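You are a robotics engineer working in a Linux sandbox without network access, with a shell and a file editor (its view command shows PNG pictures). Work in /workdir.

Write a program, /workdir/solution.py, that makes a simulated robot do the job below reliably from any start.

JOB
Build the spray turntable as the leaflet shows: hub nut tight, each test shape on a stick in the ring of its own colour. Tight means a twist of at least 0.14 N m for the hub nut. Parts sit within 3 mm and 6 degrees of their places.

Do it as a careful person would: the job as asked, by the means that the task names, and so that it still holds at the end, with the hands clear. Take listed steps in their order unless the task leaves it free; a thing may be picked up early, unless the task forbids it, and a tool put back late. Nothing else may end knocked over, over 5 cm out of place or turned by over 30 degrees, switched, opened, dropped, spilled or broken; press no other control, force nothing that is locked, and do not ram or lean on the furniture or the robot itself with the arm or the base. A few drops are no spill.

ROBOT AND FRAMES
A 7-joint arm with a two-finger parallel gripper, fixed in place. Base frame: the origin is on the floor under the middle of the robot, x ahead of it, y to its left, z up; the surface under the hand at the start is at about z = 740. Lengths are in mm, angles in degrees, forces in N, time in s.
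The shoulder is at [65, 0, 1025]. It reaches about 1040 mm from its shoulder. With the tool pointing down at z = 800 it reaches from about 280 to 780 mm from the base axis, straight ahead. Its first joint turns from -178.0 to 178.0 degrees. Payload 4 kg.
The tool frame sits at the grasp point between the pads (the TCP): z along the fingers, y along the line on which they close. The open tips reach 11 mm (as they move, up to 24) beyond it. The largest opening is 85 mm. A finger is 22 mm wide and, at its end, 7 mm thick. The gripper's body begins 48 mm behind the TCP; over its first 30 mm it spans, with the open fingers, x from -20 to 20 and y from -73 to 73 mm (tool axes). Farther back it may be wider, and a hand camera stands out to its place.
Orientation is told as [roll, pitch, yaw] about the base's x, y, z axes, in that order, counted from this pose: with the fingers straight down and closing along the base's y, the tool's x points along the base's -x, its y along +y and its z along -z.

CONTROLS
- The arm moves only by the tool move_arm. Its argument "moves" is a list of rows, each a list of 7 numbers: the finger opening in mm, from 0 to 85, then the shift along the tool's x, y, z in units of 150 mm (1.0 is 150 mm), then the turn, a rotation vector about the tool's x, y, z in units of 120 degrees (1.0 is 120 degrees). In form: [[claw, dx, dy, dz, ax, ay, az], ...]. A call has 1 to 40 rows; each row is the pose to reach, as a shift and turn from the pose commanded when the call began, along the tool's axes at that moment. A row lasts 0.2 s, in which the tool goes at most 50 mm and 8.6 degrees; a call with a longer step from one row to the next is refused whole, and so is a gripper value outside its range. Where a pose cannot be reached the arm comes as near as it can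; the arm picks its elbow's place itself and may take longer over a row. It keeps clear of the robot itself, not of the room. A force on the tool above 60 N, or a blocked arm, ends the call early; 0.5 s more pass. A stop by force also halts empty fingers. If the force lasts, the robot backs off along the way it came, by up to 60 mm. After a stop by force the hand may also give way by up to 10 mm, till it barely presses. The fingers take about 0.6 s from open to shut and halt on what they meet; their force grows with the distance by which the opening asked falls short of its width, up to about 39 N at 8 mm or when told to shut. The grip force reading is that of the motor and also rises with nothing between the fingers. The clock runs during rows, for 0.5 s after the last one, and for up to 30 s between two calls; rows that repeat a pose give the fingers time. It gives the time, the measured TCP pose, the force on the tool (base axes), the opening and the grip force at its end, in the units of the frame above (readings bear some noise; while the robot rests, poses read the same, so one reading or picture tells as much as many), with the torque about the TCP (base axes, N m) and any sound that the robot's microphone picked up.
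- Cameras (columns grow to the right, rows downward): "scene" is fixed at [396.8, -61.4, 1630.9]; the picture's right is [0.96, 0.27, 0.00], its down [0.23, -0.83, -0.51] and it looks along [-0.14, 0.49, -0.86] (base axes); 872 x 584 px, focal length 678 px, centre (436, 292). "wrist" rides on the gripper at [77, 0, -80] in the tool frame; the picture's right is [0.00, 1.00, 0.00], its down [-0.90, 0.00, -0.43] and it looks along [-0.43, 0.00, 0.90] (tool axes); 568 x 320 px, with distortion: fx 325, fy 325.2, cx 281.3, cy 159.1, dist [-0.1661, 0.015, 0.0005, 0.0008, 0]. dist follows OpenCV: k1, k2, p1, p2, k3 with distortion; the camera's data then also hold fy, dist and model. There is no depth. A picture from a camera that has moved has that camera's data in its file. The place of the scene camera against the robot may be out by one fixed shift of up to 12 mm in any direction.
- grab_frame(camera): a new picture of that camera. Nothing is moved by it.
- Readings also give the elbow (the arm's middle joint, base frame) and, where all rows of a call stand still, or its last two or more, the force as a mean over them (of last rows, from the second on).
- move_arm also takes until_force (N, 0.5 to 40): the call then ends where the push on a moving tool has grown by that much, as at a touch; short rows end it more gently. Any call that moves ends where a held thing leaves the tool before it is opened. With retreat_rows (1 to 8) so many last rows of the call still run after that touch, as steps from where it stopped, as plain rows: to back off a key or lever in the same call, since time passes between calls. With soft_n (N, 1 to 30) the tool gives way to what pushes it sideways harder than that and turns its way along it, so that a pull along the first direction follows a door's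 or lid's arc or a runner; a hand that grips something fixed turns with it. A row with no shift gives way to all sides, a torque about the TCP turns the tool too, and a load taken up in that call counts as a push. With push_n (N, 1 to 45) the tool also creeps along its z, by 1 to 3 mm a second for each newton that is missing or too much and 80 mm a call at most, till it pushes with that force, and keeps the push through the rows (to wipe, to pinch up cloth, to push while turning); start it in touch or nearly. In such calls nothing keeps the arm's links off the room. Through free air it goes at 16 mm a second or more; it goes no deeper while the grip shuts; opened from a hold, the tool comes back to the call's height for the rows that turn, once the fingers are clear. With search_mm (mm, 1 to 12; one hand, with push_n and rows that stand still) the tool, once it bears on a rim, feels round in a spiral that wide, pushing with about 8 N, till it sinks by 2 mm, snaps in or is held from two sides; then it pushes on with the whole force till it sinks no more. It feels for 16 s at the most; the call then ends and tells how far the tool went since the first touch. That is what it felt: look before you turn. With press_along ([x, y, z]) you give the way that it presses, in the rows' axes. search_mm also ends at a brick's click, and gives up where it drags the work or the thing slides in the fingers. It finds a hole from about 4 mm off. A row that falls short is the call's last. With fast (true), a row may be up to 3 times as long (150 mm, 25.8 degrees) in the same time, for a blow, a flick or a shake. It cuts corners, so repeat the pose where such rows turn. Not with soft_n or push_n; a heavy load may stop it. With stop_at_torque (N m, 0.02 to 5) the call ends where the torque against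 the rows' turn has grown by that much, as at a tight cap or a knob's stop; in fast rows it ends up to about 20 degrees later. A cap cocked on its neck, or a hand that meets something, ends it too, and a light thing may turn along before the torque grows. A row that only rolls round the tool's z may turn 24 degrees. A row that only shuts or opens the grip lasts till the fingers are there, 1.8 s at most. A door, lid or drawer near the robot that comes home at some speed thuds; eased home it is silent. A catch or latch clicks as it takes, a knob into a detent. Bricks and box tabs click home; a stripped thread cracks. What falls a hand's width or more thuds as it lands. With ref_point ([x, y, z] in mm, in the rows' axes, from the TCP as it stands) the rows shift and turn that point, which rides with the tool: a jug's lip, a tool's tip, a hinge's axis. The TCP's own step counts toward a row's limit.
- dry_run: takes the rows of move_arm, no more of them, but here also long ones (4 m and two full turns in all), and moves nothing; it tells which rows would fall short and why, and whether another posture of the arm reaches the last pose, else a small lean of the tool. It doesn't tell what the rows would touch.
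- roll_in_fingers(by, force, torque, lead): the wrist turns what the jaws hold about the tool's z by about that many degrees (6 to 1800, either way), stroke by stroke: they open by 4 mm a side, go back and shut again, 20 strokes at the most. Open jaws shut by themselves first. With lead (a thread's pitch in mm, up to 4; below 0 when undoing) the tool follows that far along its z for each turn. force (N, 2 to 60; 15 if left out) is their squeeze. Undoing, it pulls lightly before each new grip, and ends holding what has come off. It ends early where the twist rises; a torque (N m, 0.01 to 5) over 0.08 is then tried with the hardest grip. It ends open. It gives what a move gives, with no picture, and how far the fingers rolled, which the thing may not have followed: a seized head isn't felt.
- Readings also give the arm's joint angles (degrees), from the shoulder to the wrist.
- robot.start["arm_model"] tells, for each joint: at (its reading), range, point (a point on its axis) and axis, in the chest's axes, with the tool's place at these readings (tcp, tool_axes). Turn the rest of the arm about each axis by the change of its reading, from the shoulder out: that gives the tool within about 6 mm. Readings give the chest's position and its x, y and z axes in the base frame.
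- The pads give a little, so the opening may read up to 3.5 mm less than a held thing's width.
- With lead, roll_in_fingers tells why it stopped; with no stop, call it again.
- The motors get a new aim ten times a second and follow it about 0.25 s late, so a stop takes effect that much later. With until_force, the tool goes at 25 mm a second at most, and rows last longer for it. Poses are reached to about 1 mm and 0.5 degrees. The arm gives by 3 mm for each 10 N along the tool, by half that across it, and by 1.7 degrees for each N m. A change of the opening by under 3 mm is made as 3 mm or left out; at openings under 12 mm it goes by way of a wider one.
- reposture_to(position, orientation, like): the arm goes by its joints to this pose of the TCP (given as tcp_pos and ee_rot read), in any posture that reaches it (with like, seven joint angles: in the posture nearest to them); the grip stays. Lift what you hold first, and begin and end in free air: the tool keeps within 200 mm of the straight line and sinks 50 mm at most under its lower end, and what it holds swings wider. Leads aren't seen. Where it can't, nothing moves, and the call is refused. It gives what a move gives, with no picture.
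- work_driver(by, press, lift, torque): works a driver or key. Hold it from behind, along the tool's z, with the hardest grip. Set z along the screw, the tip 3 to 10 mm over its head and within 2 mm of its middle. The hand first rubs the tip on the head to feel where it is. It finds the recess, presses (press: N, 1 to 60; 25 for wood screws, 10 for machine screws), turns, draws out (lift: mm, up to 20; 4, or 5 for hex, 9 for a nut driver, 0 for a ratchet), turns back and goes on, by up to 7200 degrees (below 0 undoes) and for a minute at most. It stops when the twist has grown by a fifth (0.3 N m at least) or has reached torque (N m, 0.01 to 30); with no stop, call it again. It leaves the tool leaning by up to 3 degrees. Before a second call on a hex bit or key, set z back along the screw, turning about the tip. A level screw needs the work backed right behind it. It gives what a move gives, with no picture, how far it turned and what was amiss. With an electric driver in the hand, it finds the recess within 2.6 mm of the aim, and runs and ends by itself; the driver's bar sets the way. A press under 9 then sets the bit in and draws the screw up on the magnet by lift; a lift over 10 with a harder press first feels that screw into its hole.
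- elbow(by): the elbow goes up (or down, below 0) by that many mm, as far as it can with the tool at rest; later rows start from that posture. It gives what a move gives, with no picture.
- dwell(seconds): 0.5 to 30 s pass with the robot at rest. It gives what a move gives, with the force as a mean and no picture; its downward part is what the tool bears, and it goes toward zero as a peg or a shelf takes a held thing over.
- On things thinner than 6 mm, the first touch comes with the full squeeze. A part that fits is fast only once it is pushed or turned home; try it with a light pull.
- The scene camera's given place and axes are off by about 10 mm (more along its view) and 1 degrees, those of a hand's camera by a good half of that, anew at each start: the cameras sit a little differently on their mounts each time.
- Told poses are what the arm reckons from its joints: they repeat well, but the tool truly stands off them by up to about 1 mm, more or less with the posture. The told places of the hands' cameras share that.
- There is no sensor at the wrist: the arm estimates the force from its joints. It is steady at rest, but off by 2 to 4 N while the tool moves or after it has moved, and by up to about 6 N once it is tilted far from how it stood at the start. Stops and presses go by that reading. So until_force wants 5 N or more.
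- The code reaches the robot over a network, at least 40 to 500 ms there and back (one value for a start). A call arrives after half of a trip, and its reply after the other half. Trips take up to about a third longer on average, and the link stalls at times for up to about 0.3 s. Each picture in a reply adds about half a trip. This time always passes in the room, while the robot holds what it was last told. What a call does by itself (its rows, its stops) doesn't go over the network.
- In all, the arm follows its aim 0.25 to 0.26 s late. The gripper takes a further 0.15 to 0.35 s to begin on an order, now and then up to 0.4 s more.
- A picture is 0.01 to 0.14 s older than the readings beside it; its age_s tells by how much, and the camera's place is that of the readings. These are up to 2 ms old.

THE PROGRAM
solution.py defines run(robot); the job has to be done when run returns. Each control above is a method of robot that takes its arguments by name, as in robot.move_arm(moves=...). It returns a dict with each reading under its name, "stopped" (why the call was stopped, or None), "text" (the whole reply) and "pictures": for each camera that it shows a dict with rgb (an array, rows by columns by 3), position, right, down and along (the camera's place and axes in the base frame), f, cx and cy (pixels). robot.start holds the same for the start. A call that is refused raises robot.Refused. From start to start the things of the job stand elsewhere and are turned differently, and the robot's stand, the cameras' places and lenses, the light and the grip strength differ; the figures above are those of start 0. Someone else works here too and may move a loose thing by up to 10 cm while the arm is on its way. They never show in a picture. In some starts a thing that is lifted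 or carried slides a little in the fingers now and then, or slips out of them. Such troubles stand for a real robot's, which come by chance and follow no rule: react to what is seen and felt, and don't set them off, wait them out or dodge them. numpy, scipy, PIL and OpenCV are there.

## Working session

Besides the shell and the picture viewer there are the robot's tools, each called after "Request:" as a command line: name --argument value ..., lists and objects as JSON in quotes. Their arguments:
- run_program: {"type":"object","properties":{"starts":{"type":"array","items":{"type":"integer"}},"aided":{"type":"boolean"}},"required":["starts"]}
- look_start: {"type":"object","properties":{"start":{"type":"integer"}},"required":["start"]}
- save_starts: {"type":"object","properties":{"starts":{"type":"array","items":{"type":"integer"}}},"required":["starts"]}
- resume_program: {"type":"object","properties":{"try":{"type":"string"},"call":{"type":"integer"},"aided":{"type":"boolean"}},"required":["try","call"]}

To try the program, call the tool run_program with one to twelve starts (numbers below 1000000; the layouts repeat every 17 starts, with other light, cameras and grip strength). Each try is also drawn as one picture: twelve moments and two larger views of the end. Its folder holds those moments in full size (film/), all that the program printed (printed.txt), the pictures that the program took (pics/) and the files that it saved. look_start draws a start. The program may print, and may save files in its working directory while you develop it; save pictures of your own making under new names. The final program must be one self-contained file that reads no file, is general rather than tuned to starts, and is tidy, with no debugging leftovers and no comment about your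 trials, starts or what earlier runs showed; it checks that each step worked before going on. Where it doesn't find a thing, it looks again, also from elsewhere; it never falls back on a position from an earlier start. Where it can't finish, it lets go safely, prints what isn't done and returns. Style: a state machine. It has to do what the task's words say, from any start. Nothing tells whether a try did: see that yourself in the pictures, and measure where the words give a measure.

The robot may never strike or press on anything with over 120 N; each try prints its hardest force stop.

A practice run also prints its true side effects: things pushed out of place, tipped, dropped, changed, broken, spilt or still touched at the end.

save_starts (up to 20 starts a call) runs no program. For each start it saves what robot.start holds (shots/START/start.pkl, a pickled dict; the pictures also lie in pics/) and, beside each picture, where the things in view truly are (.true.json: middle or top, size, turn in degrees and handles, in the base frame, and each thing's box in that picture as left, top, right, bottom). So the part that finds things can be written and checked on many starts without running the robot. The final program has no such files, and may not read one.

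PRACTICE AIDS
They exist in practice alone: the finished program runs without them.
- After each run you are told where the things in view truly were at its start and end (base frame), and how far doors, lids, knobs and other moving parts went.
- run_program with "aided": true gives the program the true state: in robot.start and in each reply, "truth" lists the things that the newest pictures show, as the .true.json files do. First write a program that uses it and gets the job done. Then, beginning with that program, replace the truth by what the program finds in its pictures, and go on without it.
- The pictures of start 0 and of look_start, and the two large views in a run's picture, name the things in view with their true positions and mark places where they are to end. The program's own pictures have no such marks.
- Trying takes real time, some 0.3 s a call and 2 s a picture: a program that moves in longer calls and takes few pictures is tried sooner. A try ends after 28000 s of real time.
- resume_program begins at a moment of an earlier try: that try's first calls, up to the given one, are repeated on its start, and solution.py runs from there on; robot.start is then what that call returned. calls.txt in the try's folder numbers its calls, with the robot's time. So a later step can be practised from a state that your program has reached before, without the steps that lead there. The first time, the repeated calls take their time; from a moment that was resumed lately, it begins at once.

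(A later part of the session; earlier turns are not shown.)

```bash
cd /workdir && cat src/h_job.py
```

```text
# ---------------------------------------------------------------- the job

class Job(Workplace):
    """The state machine. Each state is a method that returns the next state; Trouble leads to recover."""
    MOST_TRIES = 12
    SURVEY = [(u, 100) for u in (-390, -130, 130, 390)] + [(u, -70) for u in (390, 130, -130, -390)]

    def __init__(self, robot):
        super().__init__(robot)
        self.part = self.plan = self.views = self.first_sight = None
        self.seating = self.nut_tight = False
        self.surveys = self.troubles = 0

    def run(self):
        state = self.orient
        state = dev_resume(self, state)  #DEV
        while state:
            dev_state(self, state)  #DEV
            try:
                state = state()
            except (Trouble, self.robot.Refused) as trouble:
                print(f"{self.part.name if self.part else 'Start'}: {trouble}")
                dev_log('TROUBLE', trouble)  #DEV
                self.troubles += 1
                state = None if state == self.finish else self.recover if self.troubles < 30 else self.finish
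        missing = [part.name for part in self.parts if not part.done]
        print("Not done: " + ", ".join(missing) if missing else "The turntable is built.")

    # ---- finding things

    def orient(self):
        """Finds the board with the scene camera, moving the arm aside if it is in the way."""
        view = self.snap(self.scene)
        foot = find_foot(view)
        if foot is None:
            aside = turn((40 if bearing_of(spot(self.arm.aim)) < 60 else -70) * Z) @ raised(self.arm.aim, 1100)
            self.arm.follow(between(self.arm.aim, raised(self.arm.aim, 1100)) + between(raised(self.arm.aim, 1100), aside))
            raise Trouble("the foot is not in sight")
        self.board = board_frame([view], foot)
        return self.survey

    def survey(self):
        """Views the foot from all sides and the table from above; these views also calibrate the wrist camera."""
        views = self.look_down(0, 0, 400)
        foot = find_foot(views[0]) if views else None
        require(foot is not None, "the wrist camera does not see the foot")
        self.board = moved_to(self.board, foot) @ shift(-10 * Y)
        learn_colours(views[0], self.board)
        views[0].refresh()
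        out = bearing_of(foot - SHOULDER)
        for azimuth, lean, distance in ((0, 25, 300), (80, 25, 230), (80, -10, 280), (-80, -10, 280), (-80, 25, 230)):
            poses = [view_pose(foot + 8 * Z, heading(out + azimuth, lean - less), distance, out + azimuth - 180) for less in (0, 10, 20)]
            if self.go(poses, 10) is not None:
                views.append(self.snap())
        above = [view for place in self.SURVEY for view in self.look_down(*place)]
        self.foot.pose = calibrate(views + views_on(above, foot, 6), shift(foot))
        for view in views + above:
            view.refresh()
        self.board = fit(BOARD, above, board_frame(above, spot(self.foot.pose)), (10, 10, 0, 0, 0, 4), (15, 8, 4, 3))
        require(min(agreement(FOOT, views, self.foot.pose), agreement(BOARD, above, self.board)) > 0.55, "the views do not agree")
        self.leaflet = find_leaflet(above, self.board)
        self.take_stock(above + views[:1])
        return self.choose

    def take_stock(self, views):
        """Looks for every part that is not yet in its place, and for what else stands about."""
        loose = [part for part in dict.fromkeys([self.platter] + self.parts) if not part.done]
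        holes = [self.board @ hole for hole in RACK_HOLES]
        for part in loose:
            part.pose = None
        for part in loose:
            if part.kind is not STICK or not self.find_in_rack(part, views, holes):
                self.find(part, views)
        for view in views:
            view.hide([])
        self.clutter = find_clutter(views, self.board, self.fixed_solids() + [s for part in self.parts for s in part.solids()])
        dev_stock(self, views)  #DEV

    def find_in_rack(self, stick, views, holes):
        """Takes the first of the holes that shows a stick, unless this one has been put in the platter."""
        self.mask(views, stick, TABLE)
        while holes and stick.pose is None and not stick.delivered:
            near = views_on(views, spot(holes[0]) + 40 * Z)
            pose = fit(STICK, near, holes.pop(0), (2, 2, 0, 2, 2, 0), (3, 2))
            stick.pose = pose if agreement(STICK, near, pose) > 0.55 else None
        return stick.pose is not None

    def find(self, part, views):
        """Looks for a part on the board and the table and, once it has been moved, on the turntable too."""
        self.mask(views, part, TABLE)
        found = candidates(part.kind, views, BOARD_TOP)
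        if part.moved:
            level = self.platter.pose[2, 3] + 14 if self.platter.done else BOARD_TOP + 12
            self.mask(views, part, level + 5)
            found += candidates(part.kind, views, level)
            part.pose = self.seat(part)
            found.append(candidate(part.kind, views, self.guesses(part)))
        part.pose = best_of(found)

    def find_carrier(self, views):
        """Finds the turntable again, in case someone has moved it."""
        carrier, before = self.carrier(), self.carrier().pose
        if carrier is self.platter:
            pose = best_of(candidates(PLATTER, views, before[2, 3]))
        else:
            places = [moved_to(before, place) for place in map(find_foot, views) if place is not None]
            fits = [fit(FOOT, views_on(views, spot(T)), T, (20, 20, 0, 0, 0, 0), (18, 12, 8, 4, 2)) for T in [before] + places]
            pose = best_of([(agreement(FOOT, views_on(views, spot(T)), T), T) for T in fits])
        if pose is not None:
            carrier.pose = pose
            self.carry_along(before)

    def search(self):
        """Looks over the table again, each time from other places."""
        spread, forward = ((1, 0), (1.35, 45), (0.8, -55))[self.surveys % 3]
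        self.surveys += 1
        views = [view for u, v in self.SURVEY for view in self.look_down(spread * u, v + forward)]
        self.find_carrier(views)
        self.take_stock(views)
        return self.choose

    def choose(self):
        """Takes up the first step of the leaflet that is not done."""
        self.part = next((part for part in self.parts if not part.done), None)
        if self.part is None:
            return self.review
        if self.part.tries >= self.MOST_TRIES:
            return self.finish
        self.part.tries += 1
        return self.search if self.part.pose is None else self.examine

    def examine(self):
        """Measures the part from close by, and for a shape the stick that is to carry it."""
        part = self.part
        if not part.kind.round and not self.on_carrier(part):
            stick = self.sticks[part.colour]
            stick.done = self.measure(stick, self.look_round(stick.middle() + 15 * Z), self.guesses(stick), (3, 3, 0.3, 4, 4, 0))
            if not stick.done:
                return self.search
        self.views = self.look_round(part.middle(), 260 if part is self.platter else 190)
        if not self.measure(part, self.views, self.guesses(part), (8, 8, 8, 10, 10, 10)):
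            return self.search
        part.pose = levelled(part.kind, part.pose)
        return self.plan_step

    # ---- moving a part

    def staging_poses(self, part):
        """Sets of poses on a free spot of the board: upright and facing the robot as it will when seated, just upright,
        rolled part of the way and let go a little above the board if need be, or else as the part lies now."""
        place, seat = self.free_spot(part), self.seat(part)
        facing = turn((bearing_of(seat[:2, 0]) + bearing_of(place - SHOULDER) - bearing_of(spot(seat) - SHOULDER)) * Z)
        yield [rested(part.kind, yaw @ facing, place, BOARD_TOP) for yaw in YAWS[-4:] + YAWS[:5]]
        yield [rested(part.kind, yaw, place, BOARD_TOP) for yaw in YAWS]
        for roll, drop in ((53, 0), (57, 8), (57, 16), (105, 0)):
            if roll < tilt_of(part.pose) - 25:
                yield [rested(part.kind, yaw @ turn(side * roll * X), place, BOARD_TOP + drop) for yaw in YAWS for side in (1, -1)]
        yield [rested(part.kind, yaw @ part.pose, place, BOARD_TOP) for yaw in YAWS]

    def plan_step(self):
        """Plans to seat the part or, if no grasp allows that, to put it on the board in a better pose first."""
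        part, kind = self.part, self.part.kind
        own = part.solids()[:1] if kind is PLATTER else []
        reliefs = [self.relief(margin, part, own) for margin in (8, 3)]
        there = self.relief(3, part)
        seats = [self.seat(part) @ shift(2.5 * Z * (kind is WASHER)) @ yaw for yaw in (YAWS if kind.round else YAWS[:1])]
        for goals in chain([seats], self.staging_poses(part)):
            self.seating = goals is seats
            choices = grasps(kind, part.pose, self.seating, part.failed)
            for here in reliefs:
                self.plan = plan_move(kind, part.pose, choices, goals, self.rise(), here, there)
                if self.plan:
                    dev_plan(self)  #DEV
                    return self.pick
        raise Trouble("no grasp reaches it")

    def rise(self):
        return 12 + self.part.kind.entry * self.seating

    def pick(self):
        """Hovers, sees that the part is still there, grips it and lifts it."""
        part, grip, arm = self.part, self.plan.grip, self.arm
        arm.grip(grip.width + PLAY)
        require(self.go([backed(part.pose @ inv(self.plan.held))]) is not None, "there is no way to it")
        if not self.measure(part, self.views + [self.snap()], freedom=(2, 2, 2, 3, 3, 3), least=0.4):
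            return self.search
        part.pose, part.moved = levelled(part.kind, part.pose), True
        require(arm.feel(part.pose @ inv(self.plan.held), force=12) < 2, "the fingers met something")
        width = arm.grip(max(0, grip.width - 12))
        dev_log('  width', width)  #DEV
        require(-4.5 < width - grip.width < 2, "the fingers did not get hold of it")
        self.load, self.held = part, self.centred(inv(arm.tool) @ part.pose)
        self.first_sight = self.sight_in_hand(self.held)
        if self.seating and not part.kind.round and self.on_carrier(part):
            return self.straighten
        require(arm.line(shift((13 + part.kind.entry if self.on_carrier(part) else 25) * Z) @ arm.aim, 12), "it could not be lifted")
        return self.carry

    def centred(self, held):
        """The pose in the hand once the pads have squared and centred the part."""
        across = self.plan.held[1, :3]
        hold = put(held, self.plan.grip.hold)
        return shift(hold * (1, 0, 1)) @ swing(held[:3, :3] @ across, Y) @ shift(-hold) @ held

    def sight_in_hand(self, held):
        """The pose in the hand as the wrist camera shows it, or None."""
        view, kind = self.snap(), self.load.kind
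        spin = 3 * (kind is PLATTER)
        pose = fit(kind, [view], view.tool @ held, (4, 0.3, 4, 0.5, 8, 0.5 + spin), (12, 8, 5, 3, 2, 2), view.tool[:3, :3])
        dev_hand(self, view, pose, held)  #DEV
        return inv(view.tool) @ pose if agreement(kind, [view], pose) > 0.4 else None

    def carry(self):
        """Takes the part to just above its goal, and sees whether it has moved in the fingers."""
        arm = self.arm
        require(self.go([shift(self.rise() * Z) @ self.plan.goal @ inv(self.held)]) is not None, "there is no way to its place")
        require(abs(arm.width - self.plan.grip.width) < 4, "it has left the fingers")
        self.sight_in_hand(self.held)
        return self.insert if self.seating else self.set_down

    def set_down(self):
        self.arm.feel(self.plan.goal @ inv(self.held), 3)
        self.let_go()
        return self.choose

    def insert(self):
        """Lowers the part over or into its carrier; where it meets a rim, it feels round for the hole."""
        part, arm, goal = self.part, self.arm, self.plan.goal
        if not part.kind.round:
            goal = moved_to(goal, put(self.sticks[part.colour].pose, SHAPE_ON_STICK * Z))
        end = goal @ shift((7 if part is self.nut else 1 if part.colour else 0) * Z) @ inv(self.held)
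        axis = goal[:3, 2]
        arm.line(shift(axis * (axis @ (spot(arm.aim) - spot(end)))) @ end)
        for offset in np.vstack([0 * Z, circle(1.2, count=6), circle(2.4, count=10)]):
            if offset.any():
                arm.follow([shift(4 * axis) @ arm.aim, shift(offset + (left + 4) * axis) @ end], free=False)
            left = arm.feel(shift(offset) @ end, 3)
            dev_log('  insert', offset, 'left %.1f' % left, arm.reply['wrist_force'], spot(arm.tool) - spot(shift(offset) @ end))  #DEV
            if left < 2.5:
                part.delivered = True
                return {NUT: self.tighten, STICK: self.turn_platter}.get(part.kind, self.settle if part.colour else self.release)
        raise Trouble("it does not go in")

    def tighten(self):
        arm, top = self.arm, self.arm.tool[2, 3]
        self.load, stops = None, 0
        for _ in range(8):
            reply = self.robot.roll_in_fingers(by=1800 if stops == 0 else 120, force=20, torque=0.28, lead=1.25)
            arm.take(reply)
            dev_log('  roll', reply['stopped'], reply.get('fingers rolled'), 'sunk %.1f' % (top - arm.tool[2, 3]))  #DEV
            stops = stops + 1 if "torque" in (reply["stopped"] or "") else 0
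            if stops == 2:
                break
        arm.restart()
        arm.opening = arm.width
        self.nut_tight = stops == 2
        self.nut.pose = self.seat(self.nut)
        arm.line(backed(arm.aim))
        return self.inspect

    def wanted_yaw(self):
        """The platter's turn as in the leaflet, or the nearest one at which the hand can serve every ring."""
        for extra in sorted(range(-45, 46, 3), key=abs):
            yaw = bearing_of(self.board[:2, 0]) + extra
            rings = [put(shift(spot(self.foot.pose)) @ turn(yaw * Z), ring + 137 * Z) for ring in RINGS.values()]
            if all(reachable(shift(p) @ turn((bearing_of(p - SHOULDER) - 180) * Z) @ DOWN) for p in rings):
                return yaw
        return bearing_of(self.platter.pose[:2, 0])

    def turn_platter(self):
        """With the first stick as a crank, turns the platter to where it is wanted."""
        arm, axis = self.arm, shift(spot(self.foot.pose))
        angle = wrap(self.wanted_yaw() - bearing_of(self.platter.pose[:2, 0]))
        if abs(angle) > 3 and not any(stick.done for stick in self.sticks.values()):
            stick = spot(arm.aim @ self.held)
            turns = [axis @ turn(a * Z) @ inv(axis) for a in np.linspace(0, angle, int(abs(angle) / 6) + 2)]
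            poses = [shift(put(T, stick) - stick + 1.5 * Z) @ arm.aim for T in turns]
            if all(reachable(T) for T in poses):
                require(arm.follow(poses + [shift(-1.5 * Z) @ poses[-1]], free=False), "the platter does not turn")
                self.platter.pose = turns[-1] @ self.platter.pose
        return self.settle

    def settle(self):
        """Sticks and shapes sit loosely, so a stick is set against the side of its hole that the shape overhangs,
        and a shape, which is heavier at its tail, is set forward on its pin."""
        arm, seat = self.arm, self.seat(self.part)
        aside = 0.35 * self.overhang(self.part.colour) if self.part.kind is STICK else 1.3 * seat[:3, 0]
        arm.follow([shift(k * aside) @ arm.aim for k in (0.5, 1, 1)] + [shift(aside - 1.4 * Z) @ arm.aim], free=False)
        return self.release

    def straighten(self):
        """Rocks a leaning shape past upright, which drives the foot of its stick against the overhung side of the hole."""
        part, arm = self.part, self.arm
        end = shift(Z) @ self.plan.goal @ inv(self.held)
        back = turn_about(spot(self.seat(self.sticks[part.colour])), 8.5 * unit(np.cross(self.overhang(part.colour), Z)))
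        arm.follow([T for leg in pairwise([arm.aim, end, back @ end, end]) for T in between(*leg, 1.5)], free=False)
        return self.settle

    def let_go(self):
        """Opens in two steps, so as not to jolt the part, and draws the hand back."""
        arm = self.arm
        self.load.pose, self.load = arm.tool @ self.held, None
        width = arm.width
        arm.grip(width + 4.5)
        arm.grip(min(width + PLAY + 2, 85))
        arm.line(backed(arm.aim, 10), 5)
        arm.line(backed(arm.aim, STANDOFF - 10))

    def release(self):
        self.let_go()
        return self.inspect

    # ---- checking

    def is_seated(self, part):
        """Whether a part sits well; the more tries it has cost, the more of the allowed 3 mm and 6 degrees it may use."""
        if part.kind in (BEARING, WASHER):
            return self.is_at(part, self.seat(part), 2.8, 10)
        patience = min(part.tries, 6) / 6
        return self.is_at(part, self.seat(part), 2.2 + 0.6 * patience, 4.2 + 1.3 * patience) and (part is not self.nut or self.nut_tight)

    def check(self, parts):
        """Measures the carrier and these parts on it, and notes which of them are done. Tells whether all were seen."""
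        self.arm.grip(85)
        top = put(self.foot.pose, (90 if not parts[0].kind.round else 20 if parts[0] is self.bearing else 60) * Z)
        views = self.look_round(top, 220 if parts[0] is self.bearing else 250)
        all_seen = parts[0] is self.platter or self.measure_carrier(views)
        for part in parts:
            seen = self.measure(part, views, self.guesses(part), least=0.45)
            part.done = seen and self.is_seated(part)
            all_seen &= seen
            dev_log('  seat', part.name, part.done, part.middle() - put(self.seat(part), part.kind.middle), turn_of(inv(self.seat(part)) @ part.pose))  #DEV
        return all_seen

    def inspect(self):
        """Checks the part just seated; after a shape, the other shapes too."""
        return self.choose if self.check([self.part] + [shape for shape in self.shapes.values() if shape.done]) else self.search

    def review(self):
        """Sees that the shapes still stand after a while."""
        self.robot.dwell(seconds=20)
        self.check(list(self.shapes.values()))
        return self.finish if all(part.done for part in self.parts) else self.choose

    def recover(self):
        """Frees the hand, putting what it holds back where it came from, and takes stock anew."""
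        arm, load, self.load = self.arm, self.load, None
        arm.restart()
        if self.clutter is None:
            return self.orient
        if self.plan and self.part and self.part.pose is not None:
            self.part.failed.append(self.part.pose @ inv(self.plan.held))
        if load and abs(arm.width - self.plan.grip.width) < 4:
            self.load, end = load, load.pose @ inv(self.held)
            over_goal = norm(flat(spot(arm.aim @ self.held) - spot(self.plan.goal))) < 15
            arm.line(shift(max(15, over_goal * ((self.plan.goal @ inv(self.held))[2, 3] + self.rise() - arm.aim[2, 3])) * Z) @ arm.aim)
            if self.go([shift(25 * Z) @ end]) is not None:
                arm.feel(end, 3)
            self.let_go()
        else:
            arm.grip(min(arm.width + PLAY, 85))
            arm.line(backed(arm.aim, 25))
        self.plan = None
        return self.search

    def finish(self):
        """Leaves the hand open and well above the work."""
        if self.board is not None:
            self.go([raised(self.arm.aim, z) for z in (1020, 980, 940)])
        self.arm.grip(85)
        return None


def run(robot):
    Job(robot).run()
```

```bash
cd /workdir && cat src/a_base.py src/b_view.py
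```

```text
"""Builds the spray turntable.

The scene camera finds the board, the wrist camera is calibrated on the foot, and every part is then
measured by fitting its outline to close views. Lengths are in mm, angles in degrees, poses 4 x 4.
"""
from dataclasses import dataclass, field
from functools import lru_cache, partial
from itertools import chain, islice, product

import cv2
import numpy as np
from scipy.interpolate import PchipInterpolator
from scipy.ndimage import binary_opening, gaussian_filter1d, map_coordinates
from scipy.optimize import least_squares
from scipy.spatial.transform import Rotation

X, Y, Z = np.eye(3)
DOWN = np.diag([-1.0, 1.0, -1.0, 1.0])
TABLE = 740.0


class Trouble(Exception):
    """A step did not work."""


def require(condition, complaint):
    if not condition:
        raise Trouble(complaint)


# ---------------------------------------------------------------- geometry

def shift(p):
    T = np.eye(4)
    T[:3, 3] = p
    return T


def turn(vector):
    T = np.eye(4)
    T[:3, :3] = cv2.Rodrigues(np.radians(np.asarray(vector, float)))[0]
    return T


def turn_of(T):
    return Rotation.from_matrix(T[:3, :3]).as_rotvec(degrees=True)


def inv(T):
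    return np.linalg.inv(T)


def put(T, points):
    return points @ T[:3, :3].T + T[:3, 3]


def spot(T):
    return T[:3, 3]


def moved_to(T, p):
    return shift(p - spot(T)) @ T


def turn_about(point, vector):
    return shift(point) @ turn(vector) @ shift(-point)


def flat(v):
    return v * (1, 1, 0)


def norm(v):
    return np.linalg.norm(v, axis=-1)


def unit(v):
    return v / np.maximum(norm(v), 1e-9)[..., None]


def wrap(angle):
    return (angle + 180) % 360 - 180


def bearing_of(v):
    return np.degrees(np.arctan2(v[1], v[0]))


def angle_between(a, b):
    return np.degrees(np.arccos(np.clip(unit(a) @ unit(b), -1, 1)))


def swing(a, b):
    """The least turn that takes direction a to direction b."""
    return turn(unit(np.cross(a, b)) * angle_between(a, b))


def tilt_of(T):
    return angle_between(T[:3, 2], Z)


def pairwise(items):
    return zip(items, items[1:])


def circle(radius, z=0.0, count=72):
    a = np.arange(count) * 2 * np.pi / count
    return np.c_[radius * np.cos(a), radius * np.sin(a), np.full(count, z)]


def box(low, high, pitch=np.inf):
    """Points on the faces of a box."""
    axes = [np.linspace(a, b, max(1, int(np.ceil((b - a) / pitch))) + 1) for a, b in zip(low, high)]
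    points = np.stack(np.meshgrid(*axes), -1).reshape(-1, 3)
    return points[(np.isclose(points, low) | np.isclose(points, high)).any(1)]


# ---------------------------------------------------------------- the arm

SHOULDER = np.array([60.0, 0.0, 1024.8])
UPPER_ARM, FOREARM, WRIST_TO_TCP = 420.75, 314.3, 309.5


def wrist_of(tool):
    return spot(tool) - WRIST_TO_TCP * tool[:3, 2]


def reachable(tool):
    """Whether the arm takes this pose with its elbow up, clear of its own mast and with every joint off its ends."""
    w = wrist_of(tool) - SHOULDER
    bend = (w @ w - UPPER_ARM ** 2 - FOREARM ** 2) / (2 * UPPER_ARM * FOREARM)
    if not (-0.7 < bend < 0.98 and -90 < bearing_of(w) < 110):
        return False
    bend = np.arccos(bend)
    pitch = np.arctan2(norm(w[:2]), w[2]) + bend - np.arctan2(FOREARM * np.sin(bend), UPPER_ARM + FOREARM * np.cos(bend))
    M = (turn(bearing_of(w) * Z) @ turn(np.degrees(pitch) * Y)).T @ tool
    twist, fold, roll = bearing_of(M[:2, 2]), angle_between(M[:3, 2], Z), bearing_of([M[2, 0], -M[2, 1]])
    return abs(twist) < 100 and 14 < fold < 112 and abs(roll) < 160


def lean_and_yaw(tool):
    """The tool's attitude as a lean from straight down and a yaw within half a turn of the wrist's middle."""
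    lean = swing(-Z, tool[:3, 2])
    middle = bearing_of(wrist_of(tool) - SHOULDER) - 180
    return turn_of(lean), middle + wrap(bearing_of((lean.T @ tool @ DOWN)[:2, 0]) - middle)


def between(start, end, step=35.0, straight=True):
    """Poses from start to end; the TCP goes straight, or else the wrist does, which keeps it within reach."""
    (lean0, yaw0), (lean1, yaw1) = lean_and_yaw(start), lean_and_yaw(end)
    lever = 0.0 if straight else WRIST_TO_TCP
    p0, p1 = (spot(T) - lever * T[:3, 2] for T in (start, end))
    length = norm(p1 - p0) + lever * np.radians(norm(lean1 - lean0))
    count = int(np.ceil(max(1, length / step, (norm(lean1 - lean0) + abs(yaw1 - yaw0)) / 7)))
    poses = []
    for k in np.arange(1, count + 1) / count:
        T = turn(lean0 + k * (lean1 - lean0)) @ turn((yaw0 + k * (yaw1 - yaw0)) * Z) @ DOWN
        poses.append(shift(p0 + k * (p1 - p0) + lever * T[:3, 2]) @ T)
    return poses


def tip_reach(opening):
    """How far the fingertips stand out beyond the TCP."""
    return np.sqrt(57.15 ** 2 - (opening / 2 - 5.3) ** 2) - 32.4


def finger_boxes(opening):
    tip, inner = tip_reach(opening), opening / 2
    parts = [(11, inner, inner + 7.5, tip - 8, tip), (11, inner, inner + 14, tip - 38, tip - 8),
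             (20, inner, inner + 31, tip - 62, tip - 38), (20, 12, max(inner + 31, 65), -95, tip - 62)]
    return [((-x, min(s * a, s * b), low), (x, max(s * a, s * b), high)) for x, a, b, low, high in parts for s in (-1, 1)]


HAND_BODY = np.vstack([box((62, -17, -118), (100, 17, -75), 8), box((35, -50, -175), (80, 50, -135), 12),
                       box((-58, -18, -125), (-38, 18, -75), 8), box((-24, -40, -90), (24, 40, -48), 8)]
                      + [circle(42 if z > -140 else 50, z, 28) for z in range(-90, -370, -20)])


@lru_cache(maxsize=64)
def hand_points(*openings):
    fingers = [box(low, high, 4 if high[2] > -10 else 8) for opening in openings for low, high in finger_boxes(opening)]
    return np.vstack([HAND_BODY] + fingers)


class Arm:
    """Moves the tool along lists of poses. Rows count from the commanded pose, which a Kalman filter keeps track of."""

    def __init__(self, robot):
        self.robot = robot
        self.opening = 85.0
        self.take(robot.start)
        self.restart()

    def take(self, reply):
        self.reply = reply
        self.width = reply["width"]
        self.tool = shift(reply["tcp_pos"])
        self.tool[:3, :3] = Rotation.from_euler("xyz", reply["ee_rot"], degrees=True).as_matrix()
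        self.tool = self.tool @ DOWN

    def restart(self):
        self.aim = self.tool.copy()
        self.doubt = np.diag([1.0] * 3 + [0.3] * 3) ** 2

    def correct(self, travel):
        spread = np.eye(6)
        spread[:3, 3:] = np.radians(np.cross(np.eye(3), travel)).T
        self.doubt = spread @ self.doubt @ spread.T + np.diag([0.05] * 3 + [0.01] * 3) ** 2
        gain = self.doubt @ np.linalg.inv(self.doubt + np.diag([0.5] * 3 + [0.2] * 3) ** 2)
        change = gain @ np.r_[spot(self.tool) - spot(self.aim), turn_of(self.tool @ self.aim.T)]
        self.doubt -= gain @ self.doubt
        self.aim = moved_to(turn(change[3:]) @ self.aim, spot(self.aim) + change[:3])

    def follow(self, poses, free=True, **options):
        """Returns whether the last pose was reached. With free, nothing is expected to push the tool off its aim."""
        poses = list(poses) + [poses[-1]]
        while poses:
            steps = [inv(self.aim) @ T for T in poses[:40]]
            steps = steps[:next((k for k, T in enumerate(steps) if norm(turn_of(T)) > 150), 40)]
            rows = [[float(v) for v in (self.opening, *spot(T) / 150, *turn_of(T) / 120)] for T in steps]
            self.take(self.robot.move_arm(moves=rows, **options))
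            end, poses = poses[len(steps) - 1], poses[len(steps):]
            travel = spot(end) - spot(self.aim)
            if self.reply["stopped"] and "until_force" in options and norm(turn_of(steps[-1])) < 3:
                along = unit(travel)
                self.aim = shift(along * (along @ (spot(self.tool) - spot(self.aim)))) @ self.aim
                self.doubt[:3, :3] += np.outer(along, along)
                return False
            if self.reply["stopped"] or "out of reach" in self.reply["text"]:
                dev_log('  STOP', self.reply['stopped'], self.reply['text'][-420:], 'to', spot(end), lean_and_yaw(end))  #DEV
                self.restart()
                return False
            self.aim = end
            if free and norm(travel) > 8:
                self.correct(travel)
        return True

    def line(self, end, step=35.0, **options):
        return self.follow(between(self.aim, end, step), **options)

    def feel(self, end, step=5.0, force=9.0):
        """A straight move that ends at a touch, which counts only when felt twice at one place. Returns the way left."""
        left = np.inf
        while not self.line(end, step, free=False, until_force=force):
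            before, left = left, norm(spot(end) - spot(self.aim))
            if before - left < 0.8:
                return left
            step = min(step, 1.5)
        return 0.0

    def grip(self, opening):
        self.opening = float(opening)
        self.follow([self.aim] * 4, free=False)
        return self.width


# ---------------------------------------------------------------- pictures

WRIST_CAMERA = np.array([[0, -0.9027, -0.4303, 77], [1, 0, 0, 0], [0, -0.4303, 0.9027, -80], [0, 0, 0, 1.0]])
BOARD_COLOUR = np.array([152.0, 132.0, 105.0])
CELL = 1.5


@dataclass
class Camera:
    """What has been learnt about a camera: its error on the mount and the gains that make its colours standard."""
    name: str
    error: np.ndarray = field(default_factory=lambda: np.zeros(6))
    gains: np.ndarray = field(default_factory=lambda: np.ones(3))


class View:
    """One picture with the geometry of its camera."""

    def __init__(self, camera, picture, tool, width):
        self.camera, self.raw, self.width = camera, picture["rgb"], width
        self.matrix = np.array([[picture["f"], 0, picture["cx"]], [0, picture.get("fy", picture["f"]), picture["cy"]], [0, 0, 1]])
        self.distortion = np.array(picture.get("dist", np.zeros(5)), float)
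        self.told = shift(picture["position"])
        self.told[:3, :3] = Rotation.from_matrix(np.array([picture[k] for k in ("right", "down", "along")]).T).as_matrix()
        self.tool = tool
        if camera.name == "wrist":
            self.tool = moved_to(self.told @ inv(WRIST_CAMERA), spot(tool))
            self.told = self.tool @ WRIST_CAMERA
        self.refresh()

    def aim(self, error):
        self.pose = self.told @ shift(error[:3]) @ turn(error[3:])

    def refresh(self):
        self.aim(self.camera.error)
        self.rgb = (self.raw * self.camera.gains).astype(np.float32)
        self.smooth = cv2.GaussianBlur(self.rgb, (0, 0), 0.7)
        self.hide([])

    def hide(self, solids):
        """Leaves the fingers and these convex solids out of what the picture shows."""
        if self.camera.name == "wrist":
            solids = solids + [put(self.tool, np.clip(box(*ends, 20), (-99, -99, -60), 99)) for ends in finger_boxes(self.width)]
        self.clear = np.ones(self.raw.shape[:2], np.uint8)
        for solid in solids:
            if ((solid - spot(self.pose)) @ self.pose[:3, 2]).min() > 0:
                cv2.fillConvexPoly(self.clear, cv2.convexHull(np.int32(self.pixels(solid))), 0)
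        self.clear = cv2.erode(self.clear, np.ones((5, 5)))

    def pixels(self, points):
        q = (points - spot(self.pose)) @ self.pose[:3, :3]
        q = q[..., :2] / np.maximum(q[..., 2:], 1e-3)
        q = q / np.maximum(norm(q) / 1.45, 1)[..., None]
        x, y, rr = q[..., 0], q[..., 1], (q * q).sum(-1)
        k1, k2, p1, p2, k3 = self.distortion
        gain = 1 + rr * (k1 + rr * (k2 + rr * k3))
        q = np.stack([x * gain + 2 * p1 * x * y + p2 * (rr + 2 * x * x), y * gain + 2 * p2 * x * y + p1 * (rr + 2 * y * y)], -1)
        return q * np.diag(self.matrix)[:2] + self.matrix[:2, 2]

    def shows(self, pixels):
        return map_coordinates(self.clear, [pixels[..., 1], pixels[..., 0]], order=0) > 0

    def sample(self, points):
        """The colours where a grid of points appears, and which of the points are in sight."""
        pixels = self.pixels(points).astype(np.float32)
        return (cv2.remap(self.rgb, pixels, None, cv2.INTER_LINEAR, borderMode=cv2.BORDER_REPLICATE),
                cv2.remap(self.clear, pixels, None, cv2.INTER_NEAREST) > 0)

    def plan(self, z):
        """The picture as a map of the level z: its points, their colours, and how steeply each is seen."""
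        distance = (self.pose[2, 3] - z) / -self.pose[2, 2]
        half = np.full(2, min(1.1 * distance, 450))
        points = level_grid(shift(put(self.pose, distance * Z)), -half, half, z, CELL)
        rgb, seen = self.sample(points)
        return points, rgb, seen * unit(spot(self.pose) - points)[..., 2]


def level_grid(frame, low, high, z, cell):
    """A level grid of points over a rectangle in the frame's x and y."""
    u, v = np.meshgrid(np.arange(low[0], high[0], cell), np.arange(low[1], high[1], cell))
    points = put(frame, np.dstack([u, v, 0 * u]))
    points[..., 2] = z
    return points


def smear(image, kernel):
    return cv2.filter2D(np.float32(image), -1, np.float32(kernel), borderType=cv2.BORDER_CONSTANT)


def offsets(reach, cell):
    """The offsets of a kernel's cells from its middle, as complex numbers."""
    steps = np.arange(-int(reach / cell), int(reach / cell) + 1) * cell
    return steps + 1j * steps[:, None]


def ring_mean(image, inner, outer, cell=CELL):
    radius = np.abs(offsets(outer, cell))
    kernel = (radius >= inner) & (radius <= outer)
    return smear(image, kernel / kernel.sum())


def roundness(rgb, radius):
    """The share of a circle about each cell that lies on edges which run along it."""
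    slope = (cv2.Sobel(rgb, -1, 1, 0) + 1j * cv2.Sobel(rgb, -1, 0, 1)) / 8
    edges = (slope ** 2).sum(-1)
    edges /= np.abs(edges) + 40
    at = offsets(radius + 5, CELL)
    kernel = np.exp(-((np.abs(at) - radius) / 1.8) ** 2 + 2j * np.angle(at))
    return np.maximum(smear(edges.real, kernel.real) + smear(edges.imag, kernel.imag), 0) / np.abs(kernel).sum()


def best_turn(score, angles):
    """For each cell, the best of the scores at these angles, and that angle."""
    scores = np.array([score(a) for a in angles], np.float32)
    return scores.max(0), np.array(angles)[scores.argmax(0)]


def patch_cue(mask, patch, reach, angles):
    """How well the mask fills a patch and leaves its border empty, and which way the patch then lies."""
    def score(a):
        at = offsets(reach, CELL) * np.exp(-1j * np.radians(a))
        inside = patch(at.real, at.imag, 0)
        border = patch(at.real, at.imag, 10) & ~inside
        return smear(mask, inside / inside.sum() - border / border.sum())

    return best_turn(score, angles)


def ramp(value, zero, one):
    return np.clip((value - zero) / (one - zero), 0, 1)


def warmth(rgb):
    return np.log((rgb[..., 0] + 4) / (rgb[..., 2] + 4))


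def vividness(rgb):
    return np.ptp(rgb, axis=-1) / (rgb.max(-1) + 20)


def brown(rgb):
    share = (rgb[..., 1] - rgb[..., 2]) / np.maximum(rgb[..., 0] - rgb[..., 2], 1)
    return ramp(warmth(rgb), 0.15, 0.3) * ramp(warmth(rgb), 1.0, 0.8) * ramp(share, 0.05, 0.2) * ramp(share, 1.3, 1.1)


def grey(rgb):
    return ramp(vividness(rgb), 0.22, 0.14)


def painted(rgb, colour):
    """How surely each pixel has one of the four paints."""
    hue, spread, least = {"green": (135, 25, 0.25), "blue": (225, 18, 0.25), "red": (357, 12, 0.4), "yellow": (49, 8, 0.36)}[colour]
    off = np.abs(wrap(cv2.cvtColor(rgb, cv2.COLOR_RGB2HSV)[..., 0] - hue))
    return ramp(off, 1.5 * spread, spread) * ramp(vividness(rgb), least - 0.05, least + 0.05)
```

```bash
cd /workdir && cat src/c_parts.py src/d_fit.py src/f_find.py
```

```text
# ---------------------------------------------------------------- the parts

def lathe(*profile):
    return np.vstack([circle(radius, z) for radius, z in profile])


def shape_solids():
    """A test shape as convex slices and its boss; the nose points along x and the origin is under the boss."""
    knots = [-34, -33, -30, -26, -20, -13, -8, -4, 0, 5, 12, 20, 26, 30, 33, 34]
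    width = PchipInterpolator(knots, [0, 4.1, 10.3, 13.5, 16.1, 17, 16.7, 16.3, 16.2, 16.4, 17, 16.1, 13.5, 10.2, 4, 0])
    height = PchipInterpolator(knots, [0, 4.8, 10.6, 13, 15.9, 19.8, 22, 22.1, 20.7, 17.9, 14.2, 11.9, 9.9, 8, 2.5, 0])
    a = np.pi / 2 * (1 - np.cos(np.linspace(0, np.pi, 25)))
    across, up = np.sign(np.cos(a)) * np.abs(np.cos(a)) ** 0.61, np.abs(np.sin(a)) ** 0.61
    stations = -34 * np.cos(np.linspace(0, np.pi, 45))
    return [np.vstack([np.c_[x + 0 * a, width(x) * across, 12 + height(x) * up] for x in stations if low < x < high])
            for low, high in ((-35, 3), (-1, 13), (9, 35))] + [lathe((7, 0), (7.7, 0.7), (7.7, 12.5))]


def dark(rgb):
    return -rgb.mean(-1)


def plain(rgb):
    return rgb


HUES = {
    "green": lambda rgb: rgb[..., 1] - rgb[..., 0],
    "blue": lambda rgb: rgb[..., 2] - rgb[..., 0],
    "red": lambda rgb: rgb[..., 0] - rgb[..., 1],
    "yellow": lambda rgb: np.minimum(rgb[..., 0], 1.15 * rgb[..., 1]) - rgb[..., 2],
}
RINGS = {colour: put(turn(a * Z), 62 * X + 14 * Z) for colour, a in zip(HUES, (45, 135, 225, 315))}


def bearing_cue(rgb):
    light = rgb.mean(-1)
    hole = ramp(ring_mean(light, 0, 5) / (ring_mean(light, 9, 18) + 1), 1.0, 0.8)
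    return roundness(rgb, 20.8) * ring_mean(grey(rgb), 9, 18) * hole, 0


def washer_cue(rgb):
    brass = np.maximum(ramp(warmth(rgb), 0.55, 0.8), ramp(rgb[..., 1], 200, 220) * ramp(warmth(rgb), 0.05, 0.15))
    return roundness(rgb, 15.8) * ring_mean(brass, 7, 13) * ramp(roundness(rgb, 4.5), 0.1, 0.3), 0


def nut_cue(rgb):
    return roundness(rgb, 16.3) * ring_mean(grey(rgb) * ramp(rgb.mean(-1), 125, 95), 0, 13), 0


def platter_cue(rgb):
    rings = {colour: ring_mean(painted(rgb, colour), 8, 17) for colour in RINGS}

    def score(a):
        steps = {colour: np.int32(np.round(put(turn(a * Z), at)[1::-1] / CELL)) for colour, at in RINGS.items()}
        return ramp(sum(np.roll(rings[colour], -steps[colour], (0, 1)) for colour in RINGS), 1.5, 4)

    return best_turn(score, range(0, 360, 5))


def shape_cue(rgb, colour):
    def oval(x, y, grown):
        return np.abs(x / (33 + grown)) ** 3 + np.abs(y / (16 + grown)) ** 3 < 1

    return patch_cue(painted(rgb, colour), oval, 46, range(0, 180, 15))


def stick_cue(rgb):
    def bar(x, y, grown):
        return (np.abs(x) < 30 + grown) & (np.abs(y) < 5 + grown / 2)

    return patch_cue(ramp(HUES["yellow"](rgb), 52, 75) * brown(rgb), bar, 42, range(0, 180, 10))


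@dataclass
class Grip:
    """A way to hold a part: the pads shut to its width along one of the axes, with their centre on the point hold,
    and must cover a share of the contact points. It serves for seating up to a tilt from the part's own axis."""
    width: float
    hold: np.ndarray
    contact: np.ndarray
    share: float
    axes: list
    seating_tilt: float = -1.0
    penalty: float = 0.0


def round_grip(width, hold, low, high, share, seating_tilt=55):
    return Grip(width, hold * Z, np.linspace(low * Z, high * Z, 21), share, circle(1, count=24), seating_tilt)


@dataclass(eq=False)
class Kind:
    """A kind of part: convex solids, the channel in which their outline stands out above the height sharp_from,
    flat marks with channels of their own, the cue that finds it, its grips and the rolls and pitches in which it rests.
    Seated, it reaches entry mm over or into its carrier."""
    solids: list
    channel: callable = None
    marks: list = field(default_factory=list)
    sharp_from: float = -np.inf
    cue: callable = None
    grips: list = field(default_factory=list)
    rests: tuple = ((0, 0),)
    entry: float = 0.0
    round: bool = True

    def __post_init__(self):
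        self.points = np.vstack(self.solids)
        self.middle = (self.points.min(0) + self.points.max(0)) / 2
        self.radius = norm(self.points[:, :2]).max()
        self.bulk = np.vstack([self.points[::3] * (k, k, 1) for k in np.linspace(1, 0, int(self.radius / 15) + 2)])


FOOT = Kind([lathe((70, 0), (70, 10))], HUES["blue"], sharp_from=9.9)
SPINDLE = [lathe((50, 0), (50, 14)), lathe((28, 0), (28, 17)), lathe((6, 0), (6, 80))]
BEARING = Kind([lathe((21, 0), (21, 12))], marks=[(circle(20.8, 11.3), plain)], cue=bearing_cue,
               grips=[round_grip(41.6, 9.5, 1, 11, 0.5)], entry=63)
PLATTER = Kind([lathe((90, 0), (90, 14)), lathe((20, 14), (20, 36))], cue=platter_cue,
               marks=[(circle(18.7) + RINGS[colour], hue) for colour, hue in HUES.items()],
               grips=[round_grip(39.5, 24, 15, 35, 0.6)], entry=51)
WASHER = Kind([lathe((16, 0), (16, 3))], marks=[(circle(15.75, 2.3), plain)], cue=washer_cue,
              grips=[round_grip(31, 7, 0.3, 2.5, 1.0, seating_tilt=15)], entry=14)
NUT = Kind([lathe((15.6, 0), (15.85, 12), (15.1, 13.9), (11, 17))], dark, cue=nut_cue,
           grips=[round_grip(31.7, 12, 2, 13, 0.5, seating_tilt=0.1)], entry=11)
STICK = Kind([lathe((6, 0), (6, 60), (4.8, 61.7)), lathe((2.7, 61.7), (2.7, 78.2))], plain, sharp_from=20, cue=stick_cue,
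             grips=[round_grip(12, 45, 30, 60, 0.25)], rests=((0, 90),), entry=12)
SHAPE_GRIPS = [Grip(34, 13.5 * Z, np.linspace(13 * Z - 9 * X, 13 * Z + 9 * X, 21), 0.9, [Y, -Y], 27),
               Grip(68, 14 * Z, put(shift(13 * Z) @ turn(90 * Y), circle(3)), 1.0, [X, -X])]
SHAPE_RESTS = ((0, 0), (0, -24), (53, 0), (-53, 0), (110, 5), (-110, 5), (165, 20), (-165, 20))
SHAPE_MASS_CENTRE = np.array([-2.0, 0.0, 19.5])
SHAPES = {colour: Kind(shape_solids(), hue, cue=partial(shape_cue, colour=colour), grips=SHAPE_GRIPS,
                       rests=SHAPE_RESTS, entry=12, round=False) for colour, hue in HUES.items()}

BOARD_HALF = np.array([420.0, 175.0])
BOARD_TOP = TABLE + 6
BOARD_RIM = np.vstack([np.linspace(a, b, 20, endpoint=False) for a, b in pairwise(
    np.array([(1, 1, 0), (-1, 1, 0), (-1, -1, 0), (1, -1, 0), (1, 1, 0)]) * (*BOARD_HALF, 0))])
BOARD = Kind([np.vstack([BOARD_RIM, BOARD_RIM - 6 * Z])], marks=[(BOARD_RIM, lambda rgb: rgb[..., 0] - rgb[..., 2])])
RACK_HOLES = [shift((u, 90, 0)) for u in (187, 242, 297, 352)]
FIXTURES = ([box((170, 75, 0), (370, 105, 14)), box((-242, -125, 0), (-228, -111, 8))]
            + [lathe((3, 0), (3, 14)) + (u, v, 0) for u in (207.5, 335) for v in (-8, -92)])


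# ---------------------------------------------------------------- fitting outlines

def loop_samples(view, T, loop, spacing):
    """Points along a closed loop on a part, with their pixels and outward normals."""
    loop = np.vstack([loop, loop[:1]])
    along = np.r_[0, np.cumsum(norm(np.diff(view.pixels(put(T, loop)), axis=0)))]
    count = int(np.clip(along[-1] / spacing, 12, 240))
    points = np.c_[tuple(np.interp((np.arange(count) + 0.5) * along[-1] / count, along, values) for values in loop.T)]
    pixels = view.pixels(put(T, points))
    normals = unit(np.roll(pixels, -1, 0) - np.roll(pixels, 1, 0))[:, ::-1] * (1, -1)
    return points, pixels, normals * np.sign(((pixels - pixels.mean(0)) * normals).sum())


def within(hull, pixels):
    sides = unit(np.roll(hull, -1, 0) - hull)[:, ::-1] * (1, -1)
    sides *= np.sign(((hull - hull.mean(0)) * sides).sum())
    return (pixels @ sides.T - (hull * sides).sum(1)).max(1) < -0.15


def outline(view, T, kind, spacing):
    """For each channel, the points, pixels and normals of the part's outlines that are in sight."""
    rims = [solid[cv2.convexHull(np.float32(view.pixels(put(T, solid))), returnPoints=False)[:, 0]] for solid in kind.solids]
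    loops = [(rim, kind.channel, [other for other in rims if other is not rim]) for rim in rims if kind.channel]
    if (spot(view.pose) - spot(T)) @ T[:3, 2] > 0:
        loops += [(mark, channel, rims[1:]) for mark, channel in kind.marks]
    for loop, channel, covers in loops:
        points, pixels, normals = loop_samples(view, T, loop, spacing)
        keep = view.shows(pixels + 3 * normals) & view.shows(pixels - 3 * normals) & (points[:, 2] >= kind.sharp_from)
        for cover in covers:
            keep &= ~within(view.pixels(put(T, cover)), pixels)
        if keep.any():
            yield channel, points[keep], pixels[keep], normals[keep]


def find_edges(view, channel, pixels, normals, reach):
    """How far out along each normal the channel falls most steeply, and by how much per pixel."""
    steps = np.arange(-reach - 2, reach + 2.01, 0.25)
    grid = np.float32(pixels[:, None] + normals[:, None] * steps[:, None])
    profile = channel(cv2.remap(view.smooth, grid, None, cv2.INTER_LINEAR, borderMode=cv2.BORDER_REPLICATE))
    fall = -4 * gaussian_filter1d(profile, 2.4, axis=1, order=1, mode="nearest")
    fall = norm(fall) / 1.7 if fall.ndim == 3 else fall
    peaks = (fall > np.roll(fall, 1, 1)) & (fall >= np.roll(fall, -1, 1)) & (np.abs(steps) <= reach)
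    best = np.clip((peaks * fall * np.exp(-(steps / reach) ** 2)).argmax(1), 1, len(steps) - 2)
    rows = np.arange(len(best))
    before, top, after = fall[rows, best - 1], fall[rows, best], fall[rows, best + 1]
    offset = steps[best] + 0.125 * np.clip((before - after) / np.minimum(before - 2 * top + after, -1e-6), -1, 1)
    return offset, top * peaks[rows, best]


class Match:
    """The edges that one view shows near a part's outline."""

    def __init__(self, view, T, kind, reach, spacing=3.0):
        rows = [np.zeros((0, 8))]
        for channel, points, pixels, normals in outline(view, T, kind, spacing):
            offset, strength = find_edges(view, channel, pixels, normals, reach)
            rows.append(np.c_[points, pixels + offset[:, None] * normals, normals, ramp(strength, 1.5, 6)])
        self.view = view
        self.points, self.edges, self.normals, weights = np.split(np.vstack(rows), (3, 5, 7), axis=1)
        self.weights = weights[:, 0]

    def gaps(self, T):
        return ((self.edges - self.view.pixels(put(T, self.points))) * self.normals).sum(1)


def agreement(kind, views, T):
    """The share of the outline that lies on edges of the pictures."""
    matches = [Match(view, T, kind, 3.0) for view in views]
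    hits = np.concatenate([m.weights * np.exp(-(m.gaps(T) / 1.5) ** 2) for m in matches])
    return hits.sum() / max(len(hits), 20)


def nudged(T, change, centre):
    return shift(centre + change[:3]) @ turn(change[3:]) @ shift(-centre) @ T


def fit(kind, views, T, freedom, reaches=(8, 5, 3, 2, 2), axes=np.eye(3)):
    """Moves a part onto its outlines. The freedom is how far it may be off in shifts along and turns about the axes."""
    basis = (np.kron(np.eye(2), axes) * freedom)[:, np.array(freedom) > 0]
    start, centre, x = T, put(T, kind.middle), np.zeros(basis.shape[1])
    for reach in reaches:
        matches = [Match(view, T, kind, reach, max(3.0, 0.7 * reach)) for view in views]
        strength = np.concatenate([m.weights for m in matches])

        def gaps(x):
            T = nudged(start, basis @ x, centre)
            return np.concatenate([m.gaps(T) for m in matches])

        slopes = np.array([gaps(x + 1e-3 * step) - gaps(x - 1e-3 * step) for step in np.eye(len(x))]).T / 2e-3
        for scale in (reach, reach / 2, reach / 4):
            error = gaps(x)
            weighted = slopes.T * strength / (1 + (error / scale) ** 2) / (reach / 2) ** 2
            x = x - np.linalg.solve(weighted @ slopes + np.eye(len(x)), weighted @ error + x)
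        T = nudged(start, basis @ x, centre)
    return T


def best_fit(kind, views, starts, freedom):
    """The pose that agrees best with the views, from several first guesses."""
    def score(T):
        return -agreement(kind, views, T)

    rough = sorted((fit(kind, views, T, freedom, (8, 5, 3)) for T in starts), key=score)
    return min((fit(kind, views, T, freedom, (4, 3, 2, 2)) for T in rough[:4]), key=score)


def calibrate(views, foot):
    """Finds the wrist camera's error on its mount together with the foot's place."""
    doubt = np.array([6, 6, 6, 0.7, 0.7, 0.7, 30, 30, 0.3, 0.3])
    seen = [fit(FOOT, [view], foot, (30, 30, 15, 0, 0, 0), (25, 18, 12, 8, 4, 2)) for view in views]
    matches = [Match(view, T, FOOT, 2.0) for view, T in zip(views, seen)]

    def misfit(x):
        for view in views:
            view.aim(x[:6])
        return np.concatenate([m.weights * (m.gaps(shift(x[6:9]) @ foot) - x[9]) for m in matches])

    x = np.zeros(10)
    for scale in (5.0, 0.5, 0.5):
        x = least_squares(lambda x: np.r_[misfit(x) / 3, 0.3 * x / doubt], x, loss="soft_l1", f_scale=scale).x
        misfit(x)
        matches = [Match(view, shift(x[6:9]) @ foot, FOOT, 2.5) for view in views]
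    views[0].camera.error = x[:6]
    return shift(x[6:9]) @ foot


# ---------------------------------------------------------------- finding things

def find_foot(view):
    """Where the dark foot stands on the brown board, or None."""
    cell = 5
    points = level_grid(np.eye(4), (-900, -900), (1300, 1300), BOARD_TOP + 6, cell)
    rgb, seen = view.sample(points)
    wood, light = brown(rgb) * seen, rgb.mean(-1)
    around = ring_mean(wood, 82, 125, cell)
    surround = ring_mean(wood * light, 82, 125, cell) / (around + 1e-3)
    darker = ramp(ring_mean(light, 15, 60, cell) / (surround + 1), 0.9, 0.7)
    score = around * darker * ring_mean(seen * (1 - wood), 15, 60, cell) * (norm(points[..., :2]) < 950)
    if score.max() < 0.45:
        return None
    return points.reshape(-1, 3)[score.argmax()] - 6 * Z


def board_frame(views, foot):
    """The frame of the board that lies under the foot, with x to the right and y away from the robot."""
    def cover(frame):
        samples = [view.sample(level_grid(frame, -BOARD_HALF, BOARD_HALF, BOARD_TOP, 12)) for view in views]
        return sum(np.sum(seen * (brown(rgb) - 0.2)) for rgb, seen in samples)

    return max((shift(foot) @ turn((bearing_of(foot) - 90 + a) * Z) @ shift(-10 * Y) for a in range(-75, 76)), key=cover)


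def learn_colours(view, board):
    rgb, seen = view.sample(level_grid(board, (-300, -160), (300, 150), BOARD_TOP, 6))
    wood = rgb[seen & (brown(rgb) > 0.5)]
    if len(wood) > 100:
        view.camera.gains = view.camera.gains * BOARD_COLOUR / np.median(wood, 0)


def sightings(cue, views, z, count, least=0.1):
    """The likeliest places at the level z by a cue, each turned the way that the thing seems to lie."""
    found = []
    for view in views:
        points, rgb, steep = view.plan(z)
        score, angle = cue(rgb)
        score, angle = np.float32(score * steep), np.broadcast_to(angle, score.shape)
        peaks = (score == cv2.dilate(score, np.ones((21, 21)))) & (score > least)
        found += zip(score[peaks], points[peaks], angle[peaks])
    places = []
    for _, point, angle in sorted(found, key=lambda f: -f[0]):
        if len(places) < count and all(norm(point - spot(T)) > 20 for T in places):
            places.append(shift(point) @ turn(angle * Z))
    return places


def rested(kind, T, place, level):
    """The part in the attitude T with its middle over a place and its lowest point on a level."""
    T = shift(flat(place - put(T, kind.middle))) @ T
    return shift((level - put(T, kind.points)[:, 2].min()) * Z) @ T


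def resting_poses(kind, place, level):
    attitudes = [turn(yaw * Z) @ turn(pitch * Y) @ turn(roll * X) for roll, pitch in kind.rests
                 for yaw in ((0,) if kind.round and not pitch else (0, 180))]
    return [rested(kind, place @ T, spot(place), level) for T in attitudes]


def views_on(views, point, count=4):
    """The views that show a point most steeply."""
    showing = [view for view in views if view.shows(view.pixels(point[None]))[0]]
    return sorted(showing or views, key=lambda view: -unit(spot(view.pose) - point)[2])[:count]


def levelled(kind, T):
    """The pose stood upright, if that is all but the same."""
    upright = turn_about(put(T, kind.middle), turn_of(swing(T[:3, 2], Z))) @ T
    return upright if norm(put(upright, kind.points) - put(T, kind.points)).max() < 1.1 else T


def candidate(kind, views, starts):
    """How well the views bear out a part in or near one of these poses, and its pose there."""
    near = views_on(views, put(starts[0], kind.middle))
    T = best_fit(kind, near, starts, (8, 8, 8, 10, 10, 10))
    return agreement(kind, near, T) - 0.15 / len(near), T


def candidates(kind, views, level):
    """The same for the likeliest places on a level."""
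    return [candidate(kind, views, resting_poses(kind, place, level)) for place in sightings(kind.cue, views, level + 12, 3)]


def best_of(found):
    return max([(0.72, None)] + found, key=lambda f: f[0])[1]


def find_leaflet(views, board):
    """The frame of the leaflet's bottom edge behind the board, or None."""
    def bottom(x, y, grown):
        return (np.abs(x) < 210 + grown) & (y > -grown) & (y < 12)

    def cue(rgb):
        return patch_cue(np.log(np.clip(rgb.min(-1), 90, 220)), bottom, 222, bearing_of(board[:2, 0]) + np.arange(-12, 12.1, 1.5))

    places = sightings(cue, views_on(views, put(board, 210 * Y), 3), TABLE, 12, 0.15)
    return next((T for T in places if 180 < spot(inv(board) @ T)[1] < 400), None)


def leaflet_solids(frame, half_width):
    """A sheet that stands on the frame's x axis and leans back toward its y."""
    return [put(frame, box((-half_width, 0.57 * z, 0), (half_width, 0.57 * z + 200, z + 8))) for z in range(0, 270, 8)]


def find_clutter(views, board, known):
    """Points on top of whatever stands round the board: every place where no view shows the bare table."""
    points = level_grid(board, (-900, -185), (900, 900), TABLE + 3, 3)
    bare = Relief(spot(board), known, margin=14).under(points.reshape(-1, 3)).reshape(points.shape[:2]) > TABLE
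    for view in views:
        rgb, seen = view.sample(points)
        bare |= binary_opening(seen & (vividness(rgb) < 0.22) & (np.abs(rgb.mean(-1) - 125) < 55), np.ones((4, 4)))
    return points[binary_opening(~bare, np.ones((3, 3)))] + 75 * Z
```

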